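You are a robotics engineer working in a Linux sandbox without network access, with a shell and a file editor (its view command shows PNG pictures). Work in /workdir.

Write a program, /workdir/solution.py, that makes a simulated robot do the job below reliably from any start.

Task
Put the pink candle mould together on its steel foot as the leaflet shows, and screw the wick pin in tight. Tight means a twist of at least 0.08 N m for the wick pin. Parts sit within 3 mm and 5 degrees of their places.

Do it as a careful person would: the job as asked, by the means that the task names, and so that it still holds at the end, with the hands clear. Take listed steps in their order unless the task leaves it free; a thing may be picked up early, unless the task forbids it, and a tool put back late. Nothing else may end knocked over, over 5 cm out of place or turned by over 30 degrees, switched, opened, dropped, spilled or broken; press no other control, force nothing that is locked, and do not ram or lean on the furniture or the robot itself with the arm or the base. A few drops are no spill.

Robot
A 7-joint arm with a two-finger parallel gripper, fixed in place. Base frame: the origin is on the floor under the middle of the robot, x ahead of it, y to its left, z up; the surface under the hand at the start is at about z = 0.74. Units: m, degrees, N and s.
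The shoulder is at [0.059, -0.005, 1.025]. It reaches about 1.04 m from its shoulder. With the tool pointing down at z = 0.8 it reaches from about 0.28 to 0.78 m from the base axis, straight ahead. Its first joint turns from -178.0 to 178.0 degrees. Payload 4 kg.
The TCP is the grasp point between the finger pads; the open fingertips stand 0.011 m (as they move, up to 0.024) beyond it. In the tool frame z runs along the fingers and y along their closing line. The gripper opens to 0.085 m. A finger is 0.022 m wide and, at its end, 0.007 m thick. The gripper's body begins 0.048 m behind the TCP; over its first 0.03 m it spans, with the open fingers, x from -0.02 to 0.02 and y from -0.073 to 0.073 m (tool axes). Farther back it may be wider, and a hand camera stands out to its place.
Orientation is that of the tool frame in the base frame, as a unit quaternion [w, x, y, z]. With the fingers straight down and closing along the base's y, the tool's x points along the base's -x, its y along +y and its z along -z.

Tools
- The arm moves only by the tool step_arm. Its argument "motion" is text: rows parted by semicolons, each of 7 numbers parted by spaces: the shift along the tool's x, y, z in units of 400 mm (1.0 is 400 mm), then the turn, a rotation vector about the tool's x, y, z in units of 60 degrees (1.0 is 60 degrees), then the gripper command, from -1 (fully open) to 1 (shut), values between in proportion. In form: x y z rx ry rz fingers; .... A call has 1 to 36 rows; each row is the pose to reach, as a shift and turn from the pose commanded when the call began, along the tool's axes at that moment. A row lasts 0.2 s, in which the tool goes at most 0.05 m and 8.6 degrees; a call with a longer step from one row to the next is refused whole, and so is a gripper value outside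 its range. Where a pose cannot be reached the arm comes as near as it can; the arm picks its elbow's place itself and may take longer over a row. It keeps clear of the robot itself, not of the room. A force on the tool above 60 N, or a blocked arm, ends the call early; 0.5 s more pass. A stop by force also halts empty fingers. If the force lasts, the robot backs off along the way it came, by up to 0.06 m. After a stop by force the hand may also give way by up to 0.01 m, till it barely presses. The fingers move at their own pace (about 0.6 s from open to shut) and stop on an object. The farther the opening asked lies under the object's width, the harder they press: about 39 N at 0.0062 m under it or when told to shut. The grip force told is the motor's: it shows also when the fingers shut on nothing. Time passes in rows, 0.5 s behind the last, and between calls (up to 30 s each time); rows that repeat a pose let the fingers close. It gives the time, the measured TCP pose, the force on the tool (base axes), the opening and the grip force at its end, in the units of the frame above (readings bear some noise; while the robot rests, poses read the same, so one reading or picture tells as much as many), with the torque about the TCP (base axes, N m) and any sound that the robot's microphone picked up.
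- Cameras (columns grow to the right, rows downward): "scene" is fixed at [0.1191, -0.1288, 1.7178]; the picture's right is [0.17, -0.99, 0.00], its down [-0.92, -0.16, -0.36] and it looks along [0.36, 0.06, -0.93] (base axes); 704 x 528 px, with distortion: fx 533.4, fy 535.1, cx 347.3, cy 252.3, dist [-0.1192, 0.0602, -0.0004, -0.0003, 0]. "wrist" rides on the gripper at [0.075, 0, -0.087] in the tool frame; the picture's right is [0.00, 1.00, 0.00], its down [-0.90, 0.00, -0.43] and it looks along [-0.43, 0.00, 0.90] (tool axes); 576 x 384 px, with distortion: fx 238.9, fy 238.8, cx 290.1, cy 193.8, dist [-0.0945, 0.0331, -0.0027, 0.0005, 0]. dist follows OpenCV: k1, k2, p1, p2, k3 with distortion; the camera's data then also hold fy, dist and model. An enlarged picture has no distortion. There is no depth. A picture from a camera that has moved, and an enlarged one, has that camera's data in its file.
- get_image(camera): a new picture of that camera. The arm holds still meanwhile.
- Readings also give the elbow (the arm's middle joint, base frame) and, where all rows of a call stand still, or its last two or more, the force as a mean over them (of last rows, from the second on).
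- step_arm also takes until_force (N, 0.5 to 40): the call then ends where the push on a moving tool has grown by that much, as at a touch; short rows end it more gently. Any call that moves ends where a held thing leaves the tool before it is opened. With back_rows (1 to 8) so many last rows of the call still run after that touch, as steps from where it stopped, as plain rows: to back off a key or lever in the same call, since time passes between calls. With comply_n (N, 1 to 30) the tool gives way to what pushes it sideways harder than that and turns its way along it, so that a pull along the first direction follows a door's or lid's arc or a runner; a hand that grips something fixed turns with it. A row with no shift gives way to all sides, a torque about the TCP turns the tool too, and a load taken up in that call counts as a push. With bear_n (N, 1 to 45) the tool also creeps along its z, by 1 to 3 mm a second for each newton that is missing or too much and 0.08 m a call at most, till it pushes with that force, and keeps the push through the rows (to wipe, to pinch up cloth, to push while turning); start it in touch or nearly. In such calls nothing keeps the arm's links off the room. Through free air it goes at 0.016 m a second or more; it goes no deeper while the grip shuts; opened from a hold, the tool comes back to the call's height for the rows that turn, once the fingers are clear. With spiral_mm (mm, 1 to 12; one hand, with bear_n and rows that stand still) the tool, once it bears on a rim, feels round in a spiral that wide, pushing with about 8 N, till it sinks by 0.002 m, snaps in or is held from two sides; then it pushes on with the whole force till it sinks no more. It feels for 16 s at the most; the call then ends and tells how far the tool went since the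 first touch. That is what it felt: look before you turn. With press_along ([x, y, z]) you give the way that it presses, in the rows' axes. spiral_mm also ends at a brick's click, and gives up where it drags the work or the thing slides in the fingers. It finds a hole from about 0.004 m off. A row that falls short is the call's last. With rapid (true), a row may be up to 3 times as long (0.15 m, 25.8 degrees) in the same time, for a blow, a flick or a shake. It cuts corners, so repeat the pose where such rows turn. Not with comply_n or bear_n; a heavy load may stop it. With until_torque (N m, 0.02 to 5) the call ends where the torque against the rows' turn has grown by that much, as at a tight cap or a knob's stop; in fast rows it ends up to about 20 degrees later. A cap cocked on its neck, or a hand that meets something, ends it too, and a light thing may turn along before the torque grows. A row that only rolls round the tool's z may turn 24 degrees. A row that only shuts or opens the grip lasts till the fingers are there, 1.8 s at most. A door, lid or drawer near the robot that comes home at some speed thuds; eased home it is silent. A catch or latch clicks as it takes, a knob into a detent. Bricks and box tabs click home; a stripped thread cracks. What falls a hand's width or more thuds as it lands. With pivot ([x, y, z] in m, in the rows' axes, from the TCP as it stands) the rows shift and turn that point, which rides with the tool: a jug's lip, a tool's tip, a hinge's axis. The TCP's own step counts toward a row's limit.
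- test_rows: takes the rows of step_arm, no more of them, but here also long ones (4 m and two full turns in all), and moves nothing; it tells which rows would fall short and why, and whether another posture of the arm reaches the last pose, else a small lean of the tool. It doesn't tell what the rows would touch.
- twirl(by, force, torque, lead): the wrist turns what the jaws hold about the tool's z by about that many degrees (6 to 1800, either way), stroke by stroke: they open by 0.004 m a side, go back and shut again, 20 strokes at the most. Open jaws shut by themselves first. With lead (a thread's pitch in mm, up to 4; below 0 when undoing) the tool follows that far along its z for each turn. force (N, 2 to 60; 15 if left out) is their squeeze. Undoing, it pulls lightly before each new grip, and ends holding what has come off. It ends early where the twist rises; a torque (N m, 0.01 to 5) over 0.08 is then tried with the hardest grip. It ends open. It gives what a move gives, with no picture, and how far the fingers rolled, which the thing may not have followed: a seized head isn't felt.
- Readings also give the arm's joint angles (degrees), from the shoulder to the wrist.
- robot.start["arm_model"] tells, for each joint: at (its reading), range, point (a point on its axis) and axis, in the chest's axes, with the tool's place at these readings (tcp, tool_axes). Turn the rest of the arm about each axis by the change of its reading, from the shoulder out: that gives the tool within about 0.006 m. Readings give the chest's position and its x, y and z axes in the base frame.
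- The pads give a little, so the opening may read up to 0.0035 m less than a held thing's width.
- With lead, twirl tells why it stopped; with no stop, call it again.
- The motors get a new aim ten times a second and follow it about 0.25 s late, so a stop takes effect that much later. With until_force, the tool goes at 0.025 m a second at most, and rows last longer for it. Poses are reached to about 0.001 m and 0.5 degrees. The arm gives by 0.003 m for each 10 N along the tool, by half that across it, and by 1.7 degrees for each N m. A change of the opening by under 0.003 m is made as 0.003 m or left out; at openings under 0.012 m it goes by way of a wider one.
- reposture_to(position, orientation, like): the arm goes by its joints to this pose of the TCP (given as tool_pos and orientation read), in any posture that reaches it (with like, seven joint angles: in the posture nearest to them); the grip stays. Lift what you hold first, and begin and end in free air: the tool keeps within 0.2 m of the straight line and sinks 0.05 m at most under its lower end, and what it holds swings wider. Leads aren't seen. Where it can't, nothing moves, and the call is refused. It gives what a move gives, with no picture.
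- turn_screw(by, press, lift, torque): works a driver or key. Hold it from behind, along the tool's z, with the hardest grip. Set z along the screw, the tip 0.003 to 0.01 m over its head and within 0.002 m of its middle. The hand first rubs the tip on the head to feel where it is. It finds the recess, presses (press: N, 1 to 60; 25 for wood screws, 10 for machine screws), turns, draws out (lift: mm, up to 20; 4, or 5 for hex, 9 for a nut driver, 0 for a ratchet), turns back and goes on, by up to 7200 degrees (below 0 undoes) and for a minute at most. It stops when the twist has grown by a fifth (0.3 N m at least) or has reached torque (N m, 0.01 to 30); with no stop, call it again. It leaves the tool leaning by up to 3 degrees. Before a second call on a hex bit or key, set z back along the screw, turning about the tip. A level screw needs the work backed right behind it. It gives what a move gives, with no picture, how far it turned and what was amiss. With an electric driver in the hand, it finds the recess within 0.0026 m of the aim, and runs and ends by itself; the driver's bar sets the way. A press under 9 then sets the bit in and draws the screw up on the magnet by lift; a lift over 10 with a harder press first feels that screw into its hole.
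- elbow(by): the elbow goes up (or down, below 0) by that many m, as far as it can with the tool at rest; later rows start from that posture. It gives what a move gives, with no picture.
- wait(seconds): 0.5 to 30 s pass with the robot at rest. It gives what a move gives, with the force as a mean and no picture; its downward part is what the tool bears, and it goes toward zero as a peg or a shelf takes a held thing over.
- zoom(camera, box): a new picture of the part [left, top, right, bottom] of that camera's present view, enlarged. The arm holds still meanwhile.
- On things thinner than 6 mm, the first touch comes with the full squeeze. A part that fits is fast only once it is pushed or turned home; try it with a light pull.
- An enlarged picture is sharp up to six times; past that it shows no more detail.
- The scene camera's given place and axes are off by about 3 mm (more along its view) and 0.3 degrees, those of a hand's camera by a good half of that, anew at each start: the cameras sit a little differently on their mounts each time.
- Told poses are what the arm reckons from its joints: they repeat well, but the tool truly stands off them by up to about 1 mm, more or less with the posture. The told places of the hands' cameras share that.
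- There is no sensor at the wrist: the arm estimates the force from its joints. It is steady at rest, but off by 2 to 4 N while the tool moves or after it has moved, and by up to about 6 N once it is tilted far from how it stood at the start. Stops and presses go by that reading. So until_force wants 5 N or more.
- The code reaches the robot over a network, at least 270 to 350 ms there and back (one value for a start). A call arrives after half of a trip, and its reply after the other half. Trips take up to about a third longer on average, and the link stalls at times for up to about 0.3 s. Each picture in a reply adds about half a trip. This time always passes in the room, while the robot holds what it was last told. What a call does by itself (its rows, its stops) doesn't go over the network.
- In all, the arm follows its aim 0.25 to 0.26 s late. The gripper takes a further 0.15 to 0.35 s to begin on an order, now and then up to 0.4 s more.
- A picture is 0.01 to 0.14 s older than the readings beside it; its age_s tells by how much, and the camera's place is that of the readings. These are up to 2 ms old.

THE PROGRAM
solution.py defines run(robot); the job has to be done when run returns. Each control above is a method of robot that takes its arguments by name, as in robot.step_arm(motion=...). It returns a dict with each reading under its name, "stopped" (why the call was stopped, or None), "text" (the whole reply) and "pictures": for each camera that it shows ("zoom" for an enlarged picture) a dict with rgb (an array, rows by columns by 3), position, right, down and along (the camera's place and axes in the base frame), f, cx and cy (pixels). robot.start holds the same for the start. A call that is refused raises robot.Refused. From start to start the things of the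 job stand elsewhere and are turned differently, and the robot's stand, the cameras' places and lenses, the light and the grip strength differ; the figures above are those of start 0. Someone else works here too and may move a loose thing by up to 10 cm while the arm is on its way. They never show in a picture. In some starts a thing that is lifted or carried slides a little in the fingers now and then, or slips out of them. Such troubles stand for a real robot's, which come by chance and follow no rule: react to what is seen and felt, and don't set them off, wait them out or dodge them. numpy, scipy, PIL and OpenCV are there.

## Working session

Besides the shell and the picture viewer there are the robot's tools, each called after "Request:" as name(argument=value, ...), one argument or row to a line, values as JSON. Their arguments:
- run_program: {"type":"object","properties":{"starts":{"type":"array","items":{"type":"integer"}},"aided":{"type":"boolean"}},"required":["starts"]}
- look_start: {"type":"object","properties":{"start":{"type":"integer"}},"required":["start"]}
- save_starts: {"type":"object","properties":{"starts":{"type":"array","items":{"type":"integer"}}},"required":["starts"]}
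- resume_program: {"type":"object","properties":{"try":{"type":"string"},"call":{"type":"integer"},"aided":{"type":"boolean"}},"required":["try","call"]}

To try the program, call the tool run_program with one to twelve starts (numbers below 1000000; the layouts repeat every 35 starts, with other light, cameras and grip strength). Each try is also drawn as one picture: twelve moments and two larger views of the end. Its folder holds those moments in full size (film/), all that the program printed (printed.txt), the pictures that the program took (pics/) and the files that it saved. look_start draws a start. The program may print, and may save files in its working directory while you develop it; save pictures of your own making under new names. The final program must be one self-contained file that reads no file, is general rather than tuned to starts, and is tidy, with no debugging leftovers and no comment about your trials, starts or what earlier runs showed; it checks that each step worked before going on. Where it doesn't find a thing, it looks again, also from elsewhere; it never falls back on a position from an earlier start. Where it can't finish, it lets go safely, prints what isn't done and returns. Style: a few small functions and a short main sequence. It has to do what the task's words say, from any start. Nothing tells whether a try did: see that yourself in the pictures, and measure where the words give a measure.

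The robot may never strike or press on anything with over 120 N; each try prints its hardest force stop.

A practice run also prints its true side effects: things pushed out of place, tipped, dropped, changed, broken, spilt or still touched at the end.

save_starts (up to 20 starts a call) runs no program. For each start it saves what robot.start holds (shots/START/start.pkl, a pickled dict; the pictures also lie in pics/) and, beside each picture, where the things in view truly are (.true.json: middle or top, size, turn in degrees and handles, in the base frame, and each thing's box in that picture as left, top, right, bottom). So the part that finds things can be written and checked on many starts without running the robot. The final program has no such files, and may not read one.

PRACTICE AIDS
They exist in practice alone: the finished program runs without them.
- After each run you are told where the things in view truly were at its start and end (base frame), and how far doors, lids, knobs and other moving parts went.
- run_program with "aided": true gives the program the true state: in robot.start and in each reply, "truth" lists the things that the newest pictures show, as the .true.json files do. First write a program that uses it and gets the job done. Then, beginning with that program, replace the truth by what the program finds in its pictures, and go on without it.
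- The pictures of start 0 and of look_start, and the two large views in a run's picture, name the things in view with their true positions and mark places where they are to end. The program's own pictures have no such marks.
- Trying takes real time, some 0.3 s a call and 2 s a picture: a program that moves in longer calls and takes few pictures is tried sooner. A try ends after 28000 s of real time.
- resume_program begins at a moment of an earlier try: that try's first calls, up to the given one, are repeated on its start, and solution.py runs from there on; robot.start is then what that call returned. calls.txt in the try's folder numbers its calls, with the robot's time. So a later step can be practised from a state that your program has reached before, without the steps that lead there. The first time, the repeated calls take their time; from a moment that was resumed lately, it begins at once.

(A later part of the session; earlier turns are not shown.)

```bash
cd /workdir && ls && cat build.sh && wc -l src/* && cat src/z_debug.py
```

```text
build.sh
dev
mont.py
pics
runs
shots
solution.py
src
start0
#!/bin/bash
cd /workdir; if [ "$1" = final ]; then cat src/a_vision.py src/b_arm.py > solution.py; else cat src/a_vision.py src/b_arm.py src/z_debug.py > solution.py; fi; python3 -c "import solution"
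  398 src/a_vision.py
  748 src/b_arm.py
  113 src/z_debug.py
 1259 total


# ======== DEV ONLY
import pickle as _pk, sys as _sys, time as _time, warnings as _w; _w.simplefilter("ignore",UserWarning)
np.set_printoptions(precision=1,suppress=True,linewidth=200)
_S=dict(n=0,f=None,t=0,depth=0,pics=[],t0=_time.process_time())
def _log(*a):
    if _S['f'] is None: _S['f']=open('log.txt','w')
    print(f"{_S['t']:6.1f}",*a,file=_S['f'],flush=True)
def _ypr(T): return np.r_[T[:3,3],Rotation.from_matrix(T[:3,:3]).as_euler('ZYX',degrees=True)]
def _who(k):
    f=_sys._getframe(k+1)
    while f.f_code.co_name.startswith('<') or f.f_code.co_name in('best','w'): f=f.f_back
    return f.f_code.co_name
def _overlay(pic,shape,T):
    if not hasattr(pic,'dbg'): return
    P,u,n=pic.edges_of(shape,T)
    if len(P):
        e=pic.nearest_edges(u,n,max(1.5,.5*pic.scale(T[:3,3])))
        for a,o in zip(u,e): cv2.circle(pic.dbg,tuple(np.round(a*8).astype(int)),7,(0,255,0) if abs(o)<1 else (0,0,255),-1,cv2.LINE_AA,3)
    cv2.imwrite(f'v{pic.n:03d}.jpg',pic.dbg,[cv2.IMWRITE_JPEG_QUALITY,90])
def _wrapfit(fn):
    def w(pic,shape,g,*a,**k):
        _S['depth']+=1
        try: T,s=fn(pic,shape,g,*a,**k)
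        finally: _S['depth']-=1
        pics=pic if isinstance(pic,list) else [pic]; who=_who(0)
        if _S['depth']==0 and (who not in('calibrate','measure','fits_on_seats') or fn.__name__!='refine' or s>getattr(pics[0],'best'+who,0.3)):
            setattr(pics[0],'best'+who+('' if fn.__name__=='refine' else 'x'),s)
            g0=g[len(g)//2] if isinstance(g,list) else g
            _log(f'   {fn.__name__} v{pics[0].n:03d}',who,len(shape.points),a[-1] if isinstance(a[-1],str) else '',f'share {s:.2f}',_ypr(T),'d',to_vector(inv(g0)@T))
            for p in pics: _overlay(p,shape,T)
        return T,s
    return w
refine=_wrapfit(refine); locate=_wrapfit(locate); locate_tumbled=_wrapfit(locate_tumbled)
_look=Arm.look
def look(self,*a,**k):
    t0=self.tool; p=_look(self,*a,**k); _S['n']+=1; p.n=_S['n']; p.raw=(p.image[...,::-1]**2*255).astype(np.uint8); p.dbg=p.raw.copy()
    cv2.imwrite(f'v{p.n:03d}.jpg',p.dbg); _S['pics'].append(dict(n=p.n,camera=p.camera,f=p.f,centre=p.centre,tool=self.tool,width=self.width,grasp=self.grasp,state=[(t.name,t.pose,t.last,getattr(t,'seat',None)) for t in ([_S['bench'].foot,_S['bench'].stand,_S['bench'].leaflet]+_S['bench'].parts)])); _pk.dump(_S['pics'],open('pics.pkl','wb'))
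    return p
Arm.look=look
_binit=Bench.__init__
def binit(self): _binit(self); _S['bench']=self
Bench.__init__=binit
_read=Arm.read
def read(self,reply,aim=None):
    _S['t']=reply['t']
    try: r=_read(self,reply,aim)
    except Setback: _log('SLIP at',_ypr(self.tool@DOWN),_who(2),_who(3),'w',self.width,reply['stopped'],[l for l in reply['text'].split('\n') if l.startswith('heard')]); raise
    _log(_who(2),_ypr(self.tool@DOWN),'' if aim is None or self.tool is aim else ('OFF',to_vector(inv(aim)@self.tool)),'w',round(self.width,1),'F',reply['force'],'j',np.round(reply['joint angles']).astype(int),(reply['stopped'] or '')[:110],[l for l in reply['text'].split('\n') if l.startswith(('sound','heard','fingers rolled'))] or '')
    return r
Arm.read=read
_plan=plan
def plan(arm,bench,part):
    _S['pl']=_S.get('pl',0)+1
    if _S['pl']>_CAP+12: raise Impasse('dev cap')
    _S['cf']=0; t=_time.process_time(); r=_plan(arm,bench,part)
    _log('PLAN',part.name,'at',_ypr(part.pose),'grasp',_ypr(r[0]@DOWN),r[1],'lean',round(lean(part.pose@r[0])),round(lean(r[3]@r[0])),'seat' if r[2] is not None else ('table',_ypr(r[3])),f'{_time.process_time()-t:.1f}s')
    return r
_can=Arm.can_follow
def can(self,*g):
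    r=_can(self,*g)
    _S['cf']+=not r
    if not r and _S['cf'] in(1,5,20,100): _log('   cannot follow',_S['cf'],_ypr(g[1]@DOWN),_ypr(g[2]@DOWN))
    return r
Arm.can_follow=can
_lp=likely_places
def likely_places(*a):
    r=_lp(*a); _log('   places',a[1].name,*[np.round(p) for p in r]); return r
_print=print
def print(*a,**k):
    _print(*a,**k)
    if 'file' not in k: _log('!!!',*a)
    if str(a[0]).startswith('Trying'):
        _S['sb']=_S.get('sb',0)+1
        if _S['sb']>_CAP: raise Impasse('dev cap')
# fault injection
_FAULT=0.45; _CAP=14; _NEAR=1
_run=run
def run(robot):
    if _FAULT:
        rng=np.random.default_rng(int(abs(robot.start['tool_pos'][0]*1e4))+_SEED); F=dict(left=None,part=None,count={})
        class R:
            def __getattr__(s,k): return getattr(robot,k)
            def step_arm(s,motion,**k):
                arm=_S.get('arm')
                if not arm or not arm.load: F['part']=None; return robot.step_arm(motion=motion,**k)
                if F['part'] is not arm.load:
                    F['part']=arm.load; c=F['count'][id(arm.load)]=F['count'].get(id(arm.load),0)+1
                    F['left']=rng.uniform(*_RANGE) if c==1 and rng.random()<_FAULT and any(w in arm.load.name for w in _WHICH) else 1e9
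                rows=np.array([r.split() for r in motion.split(';')],float)
                d=np.cumsum(norm(np.diff(rows[:,:3],axis=0,prepend=np.zeros((1,3))),axis=1))*400
                if _NEAR:
                    d=norm(apply(arm.tool,rows[:,:3]*400)[:,:2]-_S['bench'].foot.pose[:2,3],axis=1)
                    if F['left']>1e8 or d.min()>F['left']: return robot.step_arm(motion=motion,**k)
                    d=2*F['left']-d
                elif d[-1]<F['left']: F['left']-=d[-1]; return robot.step_arm(motion=motion,**k)
                i=int(np.argmax(d>=F['left'])); F['left']=1e9; rows=rows[:i+4]; rows[i:,6]=1-2*min(OPEN,arm.opening+22)/OPEN
                r=dict(robot.step_arm(motion='; '.join(' '.join(f'{v:.6f}' for v in row) for row in rows),**k)); robot.wait(seconds=1)
                r['stopped']='INJECTED: left the tool'; arm.opening+=22
                return r
        _ai=Arm.__init__
        def ai(self,r): _ai(self,r); _S['arm']=self
        Arm.__init__=ai
        try: _run(R())
        except Exception as e:
            import traceback; _log(traceback.format_exc()); _print('CRASH',repr(e)[:100])
    else:
        try: _run(robot)
        except Exception as e:
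            import traceback; _log(traceback.format_exc()); _print('CRASH',repr(e)[:100])
    _log('CPU',_time.process_time()-_S['t0'])
_SEED,_RANGE,_WHICH=4,(8,65),('half','band','funnel','pin')
```

```bash
cd /workdir && cat src/a_vision.py
```

```text
"""Put the split candle mould together on its steel foot and screw the wick pin in.

Every part has an edge model that is fitted to the wrist camera's pictures: on the
table before it is taken, in the hand before it is set in, and on the mould afterwards.
Lengths are in mm, angles in degrees, and poses are 4 x 4 matrices in the base frame.
"""
import contextlib
import functools
import itertools

import cv2
import numpy as np
from numpy.linalg import inv, norm
from scipy.spatial import ConvexHull
from scipy.spatial.distance import cdist
from scipy.spatial.transform import Rotation


# ---------------------------------------------------------------- geometry

def pose(x=0, y=0, z=0, yaw=0, pitch=0, roll=0):
    T = np.eye(4)
    T[:3, :3] = Rotation.from_euler("ZYX", [yaw, pitch, roll], degrees=True).as_matrix()
    T[:3, 3] = x, y, z
    return T


def from_vector(v):
    """The pose for a shift and a rotation vector."""
    T = pose(*v[:3])
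    T[:3, :3] = Rotation.from_rotvec(v[3:], degrees=True).as_matrix()
    return T


def pointing(place, axis):
    """The pose at that place whose z lies along the axis and whose y is level."""
    return pose(*place, *np.degrees([np.arctan2(axis[1], axis[0]), np.arctan2(norm(axis[:2]), axis[2])]))


def to_vector(T):
    return np.r_[T[:3, 3], Rotation.from_matrix(T[:3, :3]).as_rotvec(degrees=True)]


def heading(T):
    return np.degrees(np.arctan2(T[1, 0], T[0, 0]))


def raised(T, height):
    return pose(z=height) @ T


def apply(T, points):
    return np.asarray(points) @ T[:3, :3].T + T[:3, 3]


def unit(v):
    return v / (norm(v, axis=-1, keepdims=True) + 1e-9)


# ---------------------------------------------------------------- shapes

class Shape:
    """Edge samples (point, direction, and the normal where a round side can only show
    as an outline) and the convex solids (planes) that the thing is made of."""

    def __init__(self, edges=(), solids=()):
        self.edges = np.reshape(edges, (-1, 3, 3))
        self.solids = list(solids)
        self.points = self.edges[:, 0]

    def __add__(self, other):
        return Shape(np.vstack([self.edges, other.edges]), self.solids + other.solids)

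    def at(self, T):
        edges = self.edges @ T[:3, :3].T
        edges[:, 0] += T[:3, 3]
        return Shape(edges, [planes @ inv(T) for planes in self.solids])

    def hides(self, points, eye):
        hidden = np.zeros(len(points), bool)
        for planes in self.solids:
            height = points @ planes[:, :3].T + planes[:, 3] + 0.12
            rate = (eye - points) @ planes[:, :3].T + 1e-9
            enter = np.where(rate < 0, -height / rate, 0).max(1)
            hidden |= enter < np.where(rate > 0, -height / rate, 1).min(1)
        return hidden

    def clearance(self, points):
        return min((points @ planes[:, :3].T + planes[:, 3]).max(1).min() for planes in self.solids)


def rectangle(a, b, z, cut=0):
    """A closed outline of half-sizes a and b, with that much cut off its corners."""
    corner = [(a, b - cut), (a - cut, b)] if cut else [(a, b)]
    side = corner + [(-x, y) for x, y in corner[::-1]]
    return np.array([(x, y, z) for x, y in side + [(-x, -y) for x, y in side] + side[:1]], float)


def bracket(a, b, z):
    """Three sides of a mould half, from the parting plane round its back."""
    return np.array([(0, b, z), (a - 1, b, z), (a, b - 1, z), (a, 1 - b, z), (a - 1, -b, z), (0, -b, z)], float)


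def circle(r, z):
    t = np.linspace(0, 2 * np.pi, 25)
    return np.c_[r * np.cos(t), r * np.sin(t), np.full(25, z)]


def line(corners, normal=(0, 0, 0), spacing=4):
    edges = []
    for a, b in zip(np.array(corners[:-1], float), np.array(corners[1:], float)):
        n = int(norm(b - a) / spacing + 0.55)
        edges += [(a + (b - a) * (k + 0.5) / n, unit(b - a), normal) for k in range(n)]
    return Shape(edges)


def dots(a, b, z):
    """Points across a face. They never show as edges, but the hand keeps clear of them."""
    return Shape([((x, y, z), (0, 0, 0), (0, 0, 0)) for x in np.linspace(-a, a, a // 6) for y in np.linspace(-b, b, b // 6)])


def hull(points):
    return Shape(solids=[np.unique(ConvexHull(np.reshape(points, (-1, 3))).equations.round(6), axis=0)])


def block(*outlines, smooth=False):
    """A convex solid through outlines that lie one above another."""
    sides = [line(side, unit(side[0] * (1, 1, 0)) * smooth) for side in np.stack(outlines, 1)]
    return sum([line(outline) for outline in outlines] + sides, hull(outlines))


def ring(*outlines):
    """A ring whose cross-section has a corner on each of the outlines."""
    sections = np.stack(outlines, 1)
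    pieces = [hull(sections[k:k + 2]) for k in range(len(sections) - 1)]
    return sum([line(outline) for outline in outlines] + pieces, Shape())


def half_shape():
    t = np.radians(np.arange(-90, 91, 10))
    r = 13.3 + 1.7 * abs(np.sin(6 * t))
    flutes = np.c_[r * np.cos(t), r * np.sin(t), 0 * t]
    shape = line(np.vstack([flutes, flutes[::-1] + (0, 0, 92), flutes[:1]]))
    for a, b, z0, z1, c in ((29, 25, 0.6, 30, 0.8), (26.5, 22.5, 30, 50, 0.8),
                            (24, 20, 50, 70, 0.8), (21.5, 17.5, 70, 92, 1.5)):
        shape += block(bracket(a, b, z0), bracket(a, b, z1 - c), bracket(a - c, b - c, z1))
    return shape


def band_shape(a, b):
    section = (0, 0.5), (0, 11.5), (0.5, 12), (3.2, 12), (4, 11.2), (4, 0.8)
    return ring(*[rectangle(a - inset, b - inset, z) for inset, z in section])


PLATE = block(rectangle(70, 55, 0), rectangle(70, 55, 15), rectangle(69, 54, 16)) + dots(69, 54, 16)
FOOT = (PLATE + block(circle(12, 16), circle(11.8, 34), smooth=True)
        + ring(rectangle(34, 30, 16), rectangle(34, 30, 23.8), rectangle(31.5, 27.5, 24), rectangle(29.5, 25.5, 22), rectangle(29.5, 25.5, 16)))
HALF = half_shape()
FUNNEL = (ring(rectangle(25, 21, 0, 1.5), rectangle(25, 21, 10, 1.5), rectangle(22.3, 18.3, 8, 0.3), rectangle(22.8, 18.8, 0, 0.3))
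          + line(rectangle(25, 21, 10, 1.5), spacing=1.5) + Shape(block(circle(27, 8), circle(27, 28), smooth=True).edges)
          + ring(circle(27, 8), circle(27, 28), circle(24.4, 28), circle(12, 10.5), circle(12, 8)))
PIN = (block(circle(2, 0), circle(2, 125), smooth=True) + block(circle(12.6, 125), circle(12.6, 141), smooth=True)
       + line(circle(2, 0), spacing=0.5) + line(circle(12.6, 125), spacing=1.5) + line(circle(12.6, 141), spacing=1.5))
STAND = block(rectangle(35, 35, 0, 2), rectangle(35, 35, 54.5, 2)) + dots(33, 33, 54.5)
LEAFLET = (block(rectangle(2, 211, 0), rectangle(2, 211, 303)) + dots(151, 211, 2).at(pose(z=151, pitch=-90))).at(pose(2, pitch=29))
LEAFLET += hull([(x, y, z) for x, z in ((3, -30), (3, 0), (148, 262), (230, -30)) for y in (-211, 211)])
PAD = (line([(11, 44.3, -25.5), (11, 44.3, 8.2), (11, 49.3, 8.2), (11, 49.3, -25.5)] * 2)
       + line([(-11, 42.9, -22), (-11, 42.9, 5)]) + line([(-6, 42.9, 11), (6, 42.9, 11)]))
OPEN_PADS = PAD + PAD.at(np.diag([1, -1, 1, 1]))


def fingertip(width):
    """How far the fingertips stand beyond the TCP at that opening."""
    return np.interp(width, (25, 44, 54, 62, 70, 85), (24, 22, 20.2, 18.4, 16, 11))


@functools.cache
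def hand(width):
    """The gripper with its camera and the wrist, in the tool frame."""
    def box(x0, x1, y0, y1, z0, z1):
        return block(*[rectangle((x1 - x0) / 2, (y1 - y0) / 2, z) + ((x0 + x1) / 2, (y0 + y1) / 2, 0) for z in (z0, z1)])

    y, z = width / 2, fingertip(width)
    finger = (box(-11, 11, y, y + 7, z - 37, z) + box(-8, 8, y + 7, y + 13, z - 45, z - 8)
              + box(-19, 19, y + 3, y + 33, z - 85, z - 42))
    return (finger + finger.at(pose(yaw=180)) + box(-20, 20, -40, 40, -100, -48) + box(-53, 38, -38, 38, -120, -82)
            + box(62, 97, -13, 13, -115, -83) + box(-46, 80, -46, 46, -230, -120) + box(-68, 68, -68, 68, -380, -230))


# ---------------------------------------------------------------- seeing

# hue, its tolerance, least saturation
COLOURS = {"pink": (333, 17, 0.22), "blue": (220, 20, 0.38), "yellow": (50, 16, 0.33),
           "red": (358, 16, 0.35), "brass": (37, 16, 0.62), "wood": (35, 16, 0.25)}


class Picture:
    """An undistorted picture, its camera's pose, and the things that may block the view."""

    def __init__(self, data, camera, blockers=Shape()):
        self.camera, self.blockers = camera, blockers
        self.f, self.centre = data["f"], np.array([data["cx"], data["cy"]])
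        rgb = cv2.GaussianBlur(data["rgb"].astype(np.float32) / 255, (0, 0), 0.7)
        self.image, self.hsv = np.sqrt(rgb), cv2.cvtColor(rgb, cv2.COLOR_RGB2HSV)
        self.size = np.array(rgb.shape[1::-1])
        self.heeded = np.ones_like(rgb[..., 0])
        self.regions = dict.fromkeys((None, "steel", "black", "brass"), self.heeded.copy())
        self.faintest = max(0.008, 3 * np.median(norm(np.diff(self.image, axis=1), axis=2)))

    def project(self, points):
        p = apply(inv(self.camera), points)
        return self.f * p[..., :2] / np.maximum(p[..., 2:], 1) + self.centre

    def on_plane(self, pixels, z):
        rays = np.insert((pixels - self.centre) / self.f, 2, 1, axis=-1) @ self.camera[:3, :3].T
        return self.camera[:3, 3] + rays * (z - self.camera[2, 3]) / rays[..., 2:]

    def scale(self, point):
        """Pixels for each mm at that point."""
        return self.f / apply(inv(self.camera), point)[2]

    def ignore(self, points):
        """Leave the outline of these points out of all colour masks."""
        outline = cv2.convexHull(self.project(points).astype(np.int32))
        cv2.fillConvexPoly(self.heeded, outline, 0)
        cv2.polylines(self.heeded, [outline], True, 0, 7)

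    def mask(self, colour):
        h, s, v = cv2.split(self.hsv)
        if colour == "steel":
            found = (v > 1.2 * np.median(v)) & (s < 0.25)
        elif colour == "steel rim":
            found = (v > 1.25 * cv2.morphologyEx(v, cv2.MORPH_OPEN, np.ones((9, 9))) + 0.0125) & (s < 0.25)
        elif colour == "black":
            found = (v < 0.75 * np.median(v)) & (1.3 * v + 0.013 < cv2.morphologyEx(v, cv2.MORPH_CLOSE, np.ones((25, 25))))
        else:
            hue, tolerance, saturation = COLOURS[colour]
            found = (abs((h - hue + 180) % 360 - 180) < tolerance) & (s > saturation) & (v > 0.08)
        return found * self.heeded

    def changes(self, earlier, z):
        """Where the plane at height z looks different from an earlier picture."""
        pixels = np.dstack(np.indices(self.image.shape[:2])[::-1])
        then = sample(earlier.image, earlier.project(self.on_plane(pixels, z)))
        then *= np.median(self.image / (then + 0.01), axis=(0, 1))
        return norm(self.image - np.clip(self.image, cv2.erode(then, np.ones((5, 5))), cv2.dilate(then, np.ones((5, 5)))), axis=2) > 0.04

    def near(self, colour):
        if colour not in self.regions:
            self.regions[colour] = cv2.dilate(self.mask(colour), np.ones((7, 7)))
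        return self.regions[colour]

    def edges_of(self, shape, T):
        """The visible edge samples: points (shape's frame), pixels, and normals in the picture."""
        eye = apply(inv(T), self.camera[:3, 3])
        points, directions, normals = shape.edges.transpose(1, 0, 2)
        pixels = self.project(apply(T, points))
        along = self.project(apply(T, points + directions)) - pixels
        across = np.cross(unit(eye - points), directions)
        seen = (abs(pixels - self.size / 2) < self.size / 2 - 4).all(1) & (norm(across, axis=1) > 0.2)
        seen &= norm(np.cross(unit(across), normals), axis=1) < 0.132
        seen[seen] = ~shape.hides(points[seen], eye)
        seen[seen] = ~self.blockers.hides(apply(T, points[seen]), self.camera[:3, 3])
        return points[seen], pixels[seen], unit(along[seen, ::-1] * (-1, 1))

    def nearest_edges(self, pixels, normals, reach):
        """How far along each normal the picture's nearest clear edge lies (nan: none)."""
        steps = np.arange(-2 * round(2 * reach) - 4, 2 * round(2 * reach) + 5) / 4
        rays = pixels[:, None] + steps[:, None] * normals[:, None]
        strips = [sample(self.image, rays + k * normals[:, None, ::-1] * (-1, 1)) for k in range(-2, 3)]
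        profile = np.mean(strips, 0)
        slope = norm(profile[:, 4:] - profile[:, :-4], axis=2)
        askew = norm(strips[-1] - strips[0], axis=2)[:, 3:-3] / 4
        middle, steps = slope[:, 1:-1], steps[3:-3]
        peak = (middle >= slope[:, :-2]) & (middle > slope[:, 2:]) & (middle > np.maximum(self.faintest, 2 * askew))
        merit = peak * np.sqrt(middle) * np.exp(-(steps / reach) ** 2)
        return np.where(peak.any(1), steps[merit.argmax(1)], np.nan)

    def misfit(self, shape, poses, reach, colour):
        """For each edge sample at the first pose, in units of the reach: how far off the
        picture's edge lies (nan: none of that colour), and how far the other poses move it."""
        points, pixels, normals = self.edges_of(shape, poses[0])
        if not len(points):
            return np.empty((0, len(poses)))
        reach = max(reach * self.scale(apply(poses[0], points.mean(0))), 1.5)
        error = self.nearest_edges(pixels, normals, reach)
        error[sample(self.near(colour), (pixels + np.nan_to_num(error)[:, None] * normals)[None])[0] == 0] = np.nan
        moved = [((self.project(apply(T, points)) - pixels) * normals).sum(1) for T in poses[1:]]
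        return np.transpose([error] + moved) / reach


def sample(image, pixels):
    return cv2.remap(image, pixels.astype(np.float32), None, cv2.INTER_LINEAR, borderMode=cv2.BORDER_REPLICATE)


def refine(pictures, shape, guess, freedom, colour=None):
    """Fit the shape's edges to the pictures'. freedom: how far it may shift and turn from
    the guess, in its own axes. Returns the pose and the share of its edges that were met."""
    state, prior = np.zeros(6), 1 / np.square(freedom, dtype=float)
    for reach in np.geomspace(min(3, max(freedom[:3])), 0.5, 6):
        poses = [guess @ from_vector(state + d) for d in 0.01 * np.eye(7, 6, -1)]
        misfit = np.vstack([picture.misfit(shape, poses, reach, colour) for picture in pictures])
        met, error, slopes = np.isfinite(misfit[:, 0]), np.nan_to_num(misfit[:, 0]), misfit[:, 1:] / 0.01
        step = np.zeros(6)
        for _ in range(4):
            weight = met / (1 + (3 * (error - slopes @ step)) ** 2)
            step = np.linalg.solve(slopes.T * weight @ slopes + np.diag(prior), slopes.T * weight @ error - prior * state)
        state += step
    return guess @ from_vector(state), np.sum(met & (abs(error - slopes @ step) < 0.6)) / (len(met) + 20 * len(pictures))


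def slide(picture, shape, guesses, radius, colour, detail=0.9):
    """Slide each guess by up to radius over the picture, shrunk to detail pixels a mm. The best matches come first."""
    middle = apply(guesses[0], shape.points.mean(0))
    shrink = min(1, detail / picture.scale(middle))
    image = cv2.resize(picture.image, None, fx=shrink, fy=shrink, interpolation=cv2.INTER_AREA)
    wanted = cv2.resize(picture.near(colour), image.shape[1::-1], interpolation=cv2.INTER_AREA) > 0
    gy, gx = np.gradient(cv2.GaussianBlur(image, (0, 0), 0.6), axis=(0, 1))
    r = int(radius * picture.scale(middle) * shrink) + 1
    maps = []
    for angle in np.arange(12, dtype=np.float32) * np.pi / 12:
        c, s = np.cos(angle), np.sin(angle)
        edge = norm(c * gx + s * gy, axis=2) - 2 * norm(c * gy - s * gx, axis=2)
        maps.append(np.pad(wanted * np.sqrt(np.clip(edge / 0.06 - 0.05, 0, 1)), r + 1))
    windows = np.lib.stride_tricks.sliding_window_view(np.array(maps), (2 * r + 1, 2 * r + 1), axis=(1, 2))
    matches = []
    for T in guesses:
        points, pixels, normals = picture.edges_of(shape, T)
        bins = np.round(np.arctan2(normals[:, 1], normals[:, 0]) * 12 / np.pi).astype(int) % 12
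        u, v = ((pixels + 0.5) * shrink + 1).astype(int).T
        crowd = 1 / np.maximum(1, (cdist(pixels, pixels) < 3 * picture.scale(middle)).sum(1))
        score = np.tensordot(crowd.astype(np.float32), windows[bins, v, u], 1)
        shift = (np.array(np.unravel_index(score.argmax(), score.shape))[::-1] - r) / shrink
        middle = apply(T, points.mean(0)) if len(points) else middle
        step = picture.on_plane(picture.project(middle) + shift, middle[2]) - middle
        matches.append((score.max() / (crowd.sum() + 30), pose(*step) @ T))
    return [T for _, T in sorted(matches, key=lambda match: -match[0])]


def best(fits):
    return max(fits, key=lambda fit: fit[1])


def locate(picture, shape, guesses, radius, freedom, colour=None):
    """The shape's pose near one of the guesses, and the share of its edges that were met."""
    starts = slide(picture, shape, guesses, radius, colour)[:5] + [guesses[len(guesses) // 2]]
    return best(refine([picture], shape, T, freedom, colour) for T in starts)


def locate_tumbled(pictures, shape, guesses, nudge, colour):
    """The same from several pictures, for rough guesses that may also be off in height."""
    free, fits = (10, 10, 10, 10, 10, 10), []
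    nudges = [pose(0, 0, 0, *angles) for angles in itertools.product((-nudge, 0, nudge), repeat=3)]
    for picture in pictures:
        rough = slide(picture, shape, guesses, 25, colour, detail=0.45)[:10]
        ray = unit(picture.camera[:3, 3] - rough[0][:3, 3])
        for T in slide(picture, shape, [T @ turn for T in rough for turn in nudges], 6, colour)[:6]:
            fits += [refine(pictures, shape, pose(*depth * ray) @ T, free, colour) for depth in range(-27, 28, 9)]
    return refine(pictures, shape, best(fits)[0], free, colour)


def darkest_point(pictures, place):
    """The point near that place which the pictures agree on as the middle of something black."""
    grid, brightness = place + np.mgrid[-60:61:1.5, -60:61:1.5, -15:60:2].reshape(3, 81, -1).transpose(1, 2, 0), 0
    for picture in pictures:
        blurred = cv2.GaussianBlur(np.minimum(picture.hsv[..., 2], np.quantile(picture.hsv[..., 2], 0.3)), (0, 0), 5 * picture.scale(place))
        brightness += sample(blurred, picture.project(grid))
    return grid.reshape(-1, 3)[brightness.argmin()]


def rod_ends(pictures, start, ends):
    """Those of the ends to which the pictures most clearly show a thin rod from the start."""
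    score = 0
    for picture in pictures:
        pixels = picture.project(start + np.linspace(0.15, 1, 24)[:, None, None] * (ends - start))
        across = unit(pixels[-1] - pixels[0])[:, ::-1] * (-3.5, 3.5) * picture.scale(start)
        left, middle, right = (sample(picture.image, pixels + k * across) for k in (-1, 0, 1))
        score += np.clip(norm(2 * middle - left - right, axis=2) - norm(left - right, axis=2), 0, 0.1).sum(0)
    for _ in range(8):
        end = ends[score.argmax()]
        score[norm(ends - end, axis=1) < 8] = 0
        yield end


def spots(picture, mask, z, inner, outer, centre):
    """Likely places, best first, where the mask shows a ring that stands alone at height z."""
    dx, dy = np.mgrid[-450:450:2, -450:450:2]
    x, y = dx + centre[0], dy + centre[1]
    pixels = picture.project(np.dstack([x, y, np.full(x.shape, z)]))
    plan = sample(mask, pixels) * (abs(pixels - picture.size / 2) < picture.size / 2).all(2)
    r = np.hypot(*np.mgrid[-80:81:2, -80:81:2])
    rim, gap = (r >= inner) & (r <= outer), (r < inner - 6) | (abs(r - outer - 18) < 8)
    score = cv2.filter2D(plan, -1, rim / rim.sum() - 1.5 * gap / gap.sum()) * np.exp(-(np.hypot(dx, dy) / 380) ** 4)
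    for _ in range(5):
        k = np.unravel_index(score.argmax(), score.shape)
        if score[k] > 0.08:
            yield x[k], y[k]
        score[np.hypot(x - x[k], y - y[k]) < 35] = 0
```

```bash
cd /workdir && sed -n 1,330p src/b_arm.py
```

```text
# ---------------------------------------------------------------- the arm

TABLE = 740
DOWN = pose(roll=180)                                     # fingers down, camera toward +x
LOOKING = DOWN @ pose(pitch=25)                           # the camera looks straight down
MOUNT = pose(75.1, 0, -87.7, pitch=-25.5) @ pose(yaw=90)  # the wrist camera as told, in the tool frame
SHOULDER, WRIST = np.array([60, 0, 1025]), (0, 0, -309.5)
UPPER_ARM, FOREARM, REACH = 421, 314, 722
HOME = pose(400, -80, 1230) @ LOOKING                     # the whole table is in view from here
HOME_JOINTS = [0, -12, 14, 88, 0, 80, 14]
OPEN = 85.2


class Setback(Exception):
    """A step did not work out, but may at another try."""


class Impasse(Exception):
    """The job cannot be finished."""


def lean(T):
    """The angle between a tool's z and straight down."""
    return np.degrees(np.arccos(np.clip(-T[2, 2], -1, 1)))


def upright(T):
    """The same tool pose, without its lean."""
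    return T @ from_vector(np.r_[0, 0, 0, lean(T) * unit(np.cross(T[2, :3], (0, 0, 1)))])


def bearing(T):
    return np.degrees(np.arctan2(T[1, 3], T[0, 3] - SHOULDER[0]))


def wrist_roll(T, offset=0):
    """About where the last joint stands at that tool pose. The offset is 0 in the arm's plain posture."""
    return (np.degrees(np.arctan2(T[0, 1], -T[1, 1])) - bearing(T) + offset + 180) % 360 - 180


def stretch(T):
    return norm(apply(T, WRIST) - SHOULDER)


def wrist_bend(T):
    """With the elbow up: the angle between the forearm and the tool, and the downward part of it."""
    wrist, length = apply(T, WRIST) - SHOULDER, stretch(T)
    at_wrist = np.arccos(np.clip((length ** 2 + FOREARM ** 2 - UPPER_ARM ** 2) / (2 * length * FOREARM), -1, 1))
    down, _, along = T[:3, 2] @ (pointing((0, 0, 0), wrist) @ pose(pitch=np.degrees(at_wrist)))[:3, :3]
    return np.degrees([np.arccos(along), np.arcsin(down)])


def within_reach(T):
    """The same place, with the hand leaning toward the robot as far as the arm's length asks."""
    frame = pose(*T[:3, 3], yaw=bearing(T))
    for angle in range(45):
        leaning = frame @ pose(pitch=-angle) @ inv(frame) @ T
        if stretch(leaning) <= REACH:
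            break
    return leaning


class Arm:
    """tool: the TCP's pose. load: the part that is held. grasp: the tool's pose in that part's frame."""

    def __init__(self, robot):
        self.robot, self.lens = robot, robot.start["pictures"]["wrist"]
        self.opening, self.load, self.grasp = OPEN, None, None
        self.correction, self.calibrated = np.eye(4), False
        self.read(robot.start)

    def read(self, reply, aim=None):
        """Take over a reply. Unless the move was stopped, its aim is exacter than the reading."""
        self.reply, self.width = reply, 1000 * reply["grip_width"]
        self.tool = pose(*1000 * np.array(reply["tool_pos"]))
        self.tool[:3, :3] = Rotation.from_quat(np.roll(reply["orientation"], -1)).as_matrix()
        if aim is not None and not reply["stopped"] and norm(to_vector(inv(aim) @ self.tool)) < 2:
            self.tool = aim
        if self.load and (self.width < self.opening + 2 or "left the tool" in (reply["stopped"] or "")):
            part, self.load = self.load, None
            part.last = self.tool @ inv(self.grasp)
            raise Setback(f"the {part.name} slipped out of the fingers")

    def route(self, start, goal, step):
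        """Poses on the straight way to the goal. A wide turn goes the way round that the wrist can."""
        offset = self.reply["joint angles"][6] - wrist_roll(self.tool)
        turn = wrist_roll(goal, offset) + bearing(goal) - wrist_roll(start, offset) - bearing(start)
        turn -= 360 * np.sign(turn) * (abs(turn) > 345)
        shift, facing = goal[:3, 3] - start[:3, 3], pose(*-start[:3, 3]) @ start
        tilt = to_vector(inv(pose(*goal[:3, 3], yaw=turn) @ facing) @ goal)
        n = 1 + int(max(norm(shift) / step, (abs(turn) + norm(tilt)) / 6))
        return [pose(*start[:3, 3] + k * shift, yaw=k * turn) @ facing @ from_vector(k * tilt) for k in np.arange(1, n + 1) / n]

    def rows(self, poses):
        rows = [np.r_[to_vector(inv(self.tool) @ T) / np.repeat((400, 60), 3), 1 - 2 * self.opening / OPEN] for T in poses]
        return "; ".join(" ".join(f"{v:.6f}" for v in row) for row in rows)

    def move(self, *goals, step=30, guard=None):
        """Go straight from goal to goal, step mm a row. False if that fell short or was stopped, as by a force of guard N."""
        poses = [T for a, b in zip((self.tool,) + goals, goals) for T in self.route(a, b, step)]
        for first in range(0, len(poses), 28):
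            leg = poses[first:first + 28]
            reply = self.robot.step_arm(motion=self.rows(leg), **({"until_force": guard} if guard else {}))
            self.read(reply, leg[-1])
            if reply["stopped"] or norm(to_vector(inv(leg[-1]) @ self.tool)) > 12:
                return False
        return True

    def can_follow(self, *goals):
        poses = []
        for a, b in zip((self.tool,) + goals, goals):
            poses += [within_reach(T) for T in self.route(a, b, 50)[4:-1:5]] + [b]
        return "would fall short" not in self.robot.test_rows(motion=self.rows(poses))

    def grip(self, opening):
        self.opening = np.clip(opening, 0, OPEN)
        self.move(self.tool)

    def fingers(self):
        return Shape(solids=hand(round(self.width)).at(self.tool).solids[:7])

    def look(self, points, margin, blockers=Shape()):
        """An enlarged picture of these points. It also tells the tool's pose most exactly."""
        p = apply(inv(self.tool @ MOUNT), points)
        p[:, 2] = np.maximum(p[:, 2], 30)
        p = np.vstack([p + (margin, margin, 0), p - (margin, margin, 0)])
        K = np.array([[self.lens["f"], 0, self.lens["cx"]], [0, self.lens["fy"], self.lens["cy"]], [0, 0, 1]])
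        pixels = cv2.projectPoints(p, np.zeros(3), np.zeros(3), K, np.array(self.lens["dist"]))[0][:, 0]
        size = np.array(self.lens["rgb"].shape[1::-1])
        low = np.clip(pixels.min(0), 0, size - 40)
        box = np.r_[low, np.clip(pixels.max(0), low + 40, size)].astype(int)
        data = self.robot.zoom(camera="wrist", box=box.tolist())["pictures"]["zoom"]
        camera = pose(*1000 * np.array(data["position"]))
        camera[:3, :3] = Rotation.from_matrix(np.c_[data["right"], data["down"], data["along"]]).as_matrix()
        self.tool = camera @ inv(MOUNT)
        return Picture(data, camera @ self.correction, blockers + self.fingers())

    def calibrate(self):
        """Find how the camera truly sits on the hand, from the open finger pads."""
        picture = self.look(apply(self.tool, OPEN_PADS.points), 8)
        picture.blockers = Shape()
        guesses = [self.tool @ pose(*shift) for shift in itertools.product((-3, 0, 3), repeat=3)]
        pads, share = best(refine([picture], OPEN_PADS, T, (5, 5, 5, 0.01, 0.01, 0.01)) for T in guesses)
        if share > 0.6:
            self.correction, self.calibrated = inv(self.tool @ MOUNT) @ self.tool @ inv(pads) @ picture.camera, True


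# ---------------------------------------------------------------- the things

RESTING = (20, 20, 0.3, 0.1, 0.1, 20)   # the freedom of a thing that stands on the table
SEEN = 0.38                             # the share of its edges that a thing must show


class Thing:
    """Something on the table. ring: the colour, height, and inner and outer radius of the ring
    that it shows from above. period: the turn after which it looks the same.
    pose is None while it is not known; last is then where it was last."""

    def __init__(self, name, shape, colour=None, ring=None, period=180):
        self.name, self.shape, self.colour, self.ring, self.period = name, shape, colour, ring, period
        self.pose = self.last = None

    def lose(self):
        self.pose, self.last = None, self.pose

    def turned(self, T):
        middle = pose(*self.shape.points.mean(0)[:2])
        return [T @ middle @ pose(yaw=yaw) @ inv(middle) for yaw in range(0, self.period, 6)]


class Part(Thing):
    """A piece of the mould. height: that of its seat on the foot. entry: how far above the seat
    it is still free. grips: (turn, width) of the ways to take it by its top, with the fingertips
    at height tips. pinches: (point, turn, width) of the ways to take it when it has fallen over."""
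    centre, size = np.array([0, 0, 6]), 34      # what shows most of it however it lies
    tilts, overturn = range(-30, 31, 5), 90     # how far a grip may lean; how far it may turn over till it looks the same
    bite = 4                                    # how far a pinch reaches past its point
    play = (2.5, 2.5, 3.2, 3.5, 3.5, 4)         # how far off its seat it may seem

    def __init__(self, name, shape, colour, ring, height, entry, tips, grips, pinches, period=180):
        super().__init__(name, shape, colour, ring, period)
        self.entry, self.tips, self.grips, self.pinches = entry, tips, grips, pinches
        self.seats = [pose(z=height, yaw=yaw) for yaw in range(0, 360, min(period, 180))]
        self.seat, self.tried = None, []

    def fingertips(self, yaw, tilt):
        return pose(0, 0, self.tips + 11 * abs(np.sin(np.radians(tilt))), yaw, tilt)

    def grasps(self):
        """(Tool pose in the part's frame, width, whether it can be fitted so) for each way to take it."""
        for (yaw, width), tilt in itertools.product(self.grips, self.tilts):
            yield self.fingertips(yaw, tilt) @ DOWN @ pose(z=-fingertip(width)), width, True
        for (point, yaw, width), tilt, flip in itertools.product(self.pinches, range(0, 151, 10), (0, 180)):
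            yield pose(*point, yaw, tilt) @ DOWN @ pose(z=self.bite - fingertip(width), yaw=flip), width, False

    def find(self, pictures, place):
        """Its pose, any way up, with its centre near that place, and the share of its edges that were met."""
        guesses, centred = [], pose(*-self.centre)
        for tilt in range(0, self.overturn + 1, 15):
            spins = np.linspace(0, self.period, 1 + int(self.period / 15.1 * np.sin(np.radians(tilt))), endpoint=False)
            guesses += [pose(*place, yaw, tilt) @ pose(yaw=spin) for spin in spins for yaw in range(0, 360, 15)]
        found, share = locate_tumbled(pictures, self.shape.at(centred), guesses, 5, self.colour)
        return found @ centred, share

    def settled(self, T):
        """A measured pose, made to rest on the table where it nearly does."""
        return levelled(T) if stands(T) else T


class Half(Part):
    centre, size, overturn = np.array([12, 0, 42]), 40, 180

    def __init__(self):
        pinches = [((14.5, 0, 18), 0, 50), ((14.5, 0, 18), 180, 50), ((14.5, 15, 15), 90, 29), ((14.5, -15, 15), 270, 29)]
        super().__init__("mould half", HALF, "pink", ("pink", 46, 0, 26), 16, 21, 72, [(0, 35), (180, 35)], pinches, 360)

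    def fingertips(self, yaw, tilt):
        """The pads must stay clear of the other half."""
        return pose(1.5 + 11 / np.cos(np.radians(tilt))) @ super().fingertips(yaw, tilt)


class Band(Part):
    def __init__(self, colour, a, b, height):
        grips = [(0, 2 * b), (180, 2 * b), (90, 2 * a), (270, 2 * a)]
        super().__init__(colour + " band", band_shape(a, b), colour, (colour, 8, b - 4, a + 5), height, 112 - height,
                         2.5, grips, [(self.centre, yaw, width) for yaw, width in grips])


class Funnel(Part):
    centre, size, overturn = np.array([0, 0, 14]), 28, 180

    def __init__(self):
        super().__init__("funnel", FUNNEL, "steel", ("steel rim", 28, 22, 28), 100, 12, 12,
                         [(yaw, 54) for yaw in range(0, 360, 45)], [((0, 0, 15), yaw, 54) for yaw in range(0, 360, 90)])


class Pin(Part):
    centre, size, tilts, bite = np.array([0, 0, 133]), 13, range(-10, 56, 5), 7
    play = (8, 8, 4.5, 5, 5, 16)

    def __init__(self):
        pinches = [((0, 0, z), yaw, width) for z, width in ((133, 25), (104, 4), (78, 4), (42, 4)) for yaw in range(0, 360, 20)]
        super().__init__("wick pin", PIN, "black", None, 21, 89, 121, [(yaw, 25) for yaw in range(0, 360, 20)], pinches, 30)

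    def find(self, pictures, place):
        knob, centred = darkest_point(pictures, place), pose(*-self.centre)
        tips = knob - Rotation.from_euler("ZY", np.mgrid[0:360:1, 0:181:2].reshape(2, -1).T, degrees=True).apply(self.centre)
        tips = tips[tips[:, 2] > TABLE - 5]
        guesses = [pointing(knob, knob - tip) for tip in (tips[0], tips[-1], *rod_ends(pictures, knob, tips))]
        found, share = locate_tumbled(pictures, PIN.at(centred), guesses, 2, self.colour)
        return pointing(found[:3, 3], found[:3, 2]) @ centred, share

    def settled(self, T):
        tip, knob = apply(T, [(0, 0, 0), self.centre])
        for end, resting in (tip, 2), (knob, 12.4 + 4.4 * min(0, T[2, 2])):
            if abs(end[2] - TABLE - resting) < 9:
                end[2] = TABLE + resting
        return from_vector(np.r_[knob, np.degrees(np.cross(T[:3, 2], unit(knob - tip)))]) @ pose(*-apply(T, self.centre)) @ T


class Bench:
    """What is known of the things on the table."""

    def __init__(self):
        self.foot = Thing("foot", FOOT, "brass", ("brass", 30, 0, 11))
        self.stand = Thing("pin stand", STAND, "wood", ("wood", 45, 0, 46), period=90)
        self.leaflet, self.pin = Thing("leaflet", LEAFLET), Pin()
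        self.parts = [Half(), Half(), Band("blue", 31, 27, 46), Band("yellow", 28.5, 24.5, 66),
                      Band("red", 26, 22, 86), Funnel(), self.pin]
        self.first_view, self.places = None, []

    def fitted(self):
        return [part for part in self.parts if part.seat is not None]

    def loose(self):
        return [part for part in self.parts if part.seat is None]

    def things(self):
        return [self.foot, self.stand, self.leaflet] + self.loose()

    def free_seats(self, part):
        taken = [heading(twin.seat) for twin in self.fitted() if twin.shape is part.shape and twin is not part]
        return [seat for seat in part.seats if heading(seat) not in taken]

    def set_seat(self, part, seat):
        part.seat = seat
        self.foot.shape = sum((part.shape.at(part.seat) for part in self.fitted()), FOOT)

    def others(self, *left_out):
        return sum((thing.shape.at(thing.pose) for thing in self.things() if thing.pose is not None and thing not in left_out), Shape())

    def headroom(self, points):
        """How far these points keep clear of the table, the foot's plate and the leaflet."""
        broad = (self.foot.pose, PLATE), (self.leaflet.pose, LEAFLET)
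        return min(points[:, 2].min() - TABLE, *[shape.clearance(apply(inv(T), points)) for T, shape in broad if T is not None])

    def outside(self, points):
        """How far these points lie outside the stretch of table where the job's things stood."""
        return norm(points[..., :2] - np.clip(points[..., :2], np.min(self.places, 0), np.max(self.places, 0)), axis=-1)

    def free_spots(self, part):
        """A few roomy places on the table, within easy reach and not far from the part."""
        grid = np.mgrid[-300:301:10, -300:301:10].reshape(2, -1).T + self.foot.pose[:2, 3]
        merit = (np.minimum(cdist(grid, self.others(part).points[::3, :2]).min(1), 90) - 3 * self.outside(grid)
                 - 0.1 * norm(grid - part.pose[:2, 3], axis=1) - 0.2 * abs(norm(grid, axis=1) - 580))
        for _ in range(3):
            spot = grid[merit.argmax()]
            merit[norm(grid - spot, axis=1) < 100] = -np.inf
            yield spot

    def relief(self, least):
        """A map of how high things stand within 12 mm of each place."""
        heights, points = np.full((600, 600), TABLE + least, np.float32), self.others().points
        if self.places:                 # farther out there may be other people's things
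            heights[self.outside(4.0 * np.dstack(np.mgrid[-300:300, -300:300])) > 65] = TABLE + max(least, 60)
        np.maximum.at(heights, cells(points), points[:, 2])
        return cv2.dilate(heights, cv2.getStructuringElement(cv2.MORPH_ELLIPSE, (7, 7)))


def cells(points):
    return tuple(np.clip(points[..., k] / 4 + 300.5, 0, 599).astype(int) for k in (0, 1))


def stands(T):
    """Whether a pose is upright on the table, within the errors of measurement."""
    return abs(T[2, 3] - TABLE) < 4 and lean(T @ DOWN) < 4
```

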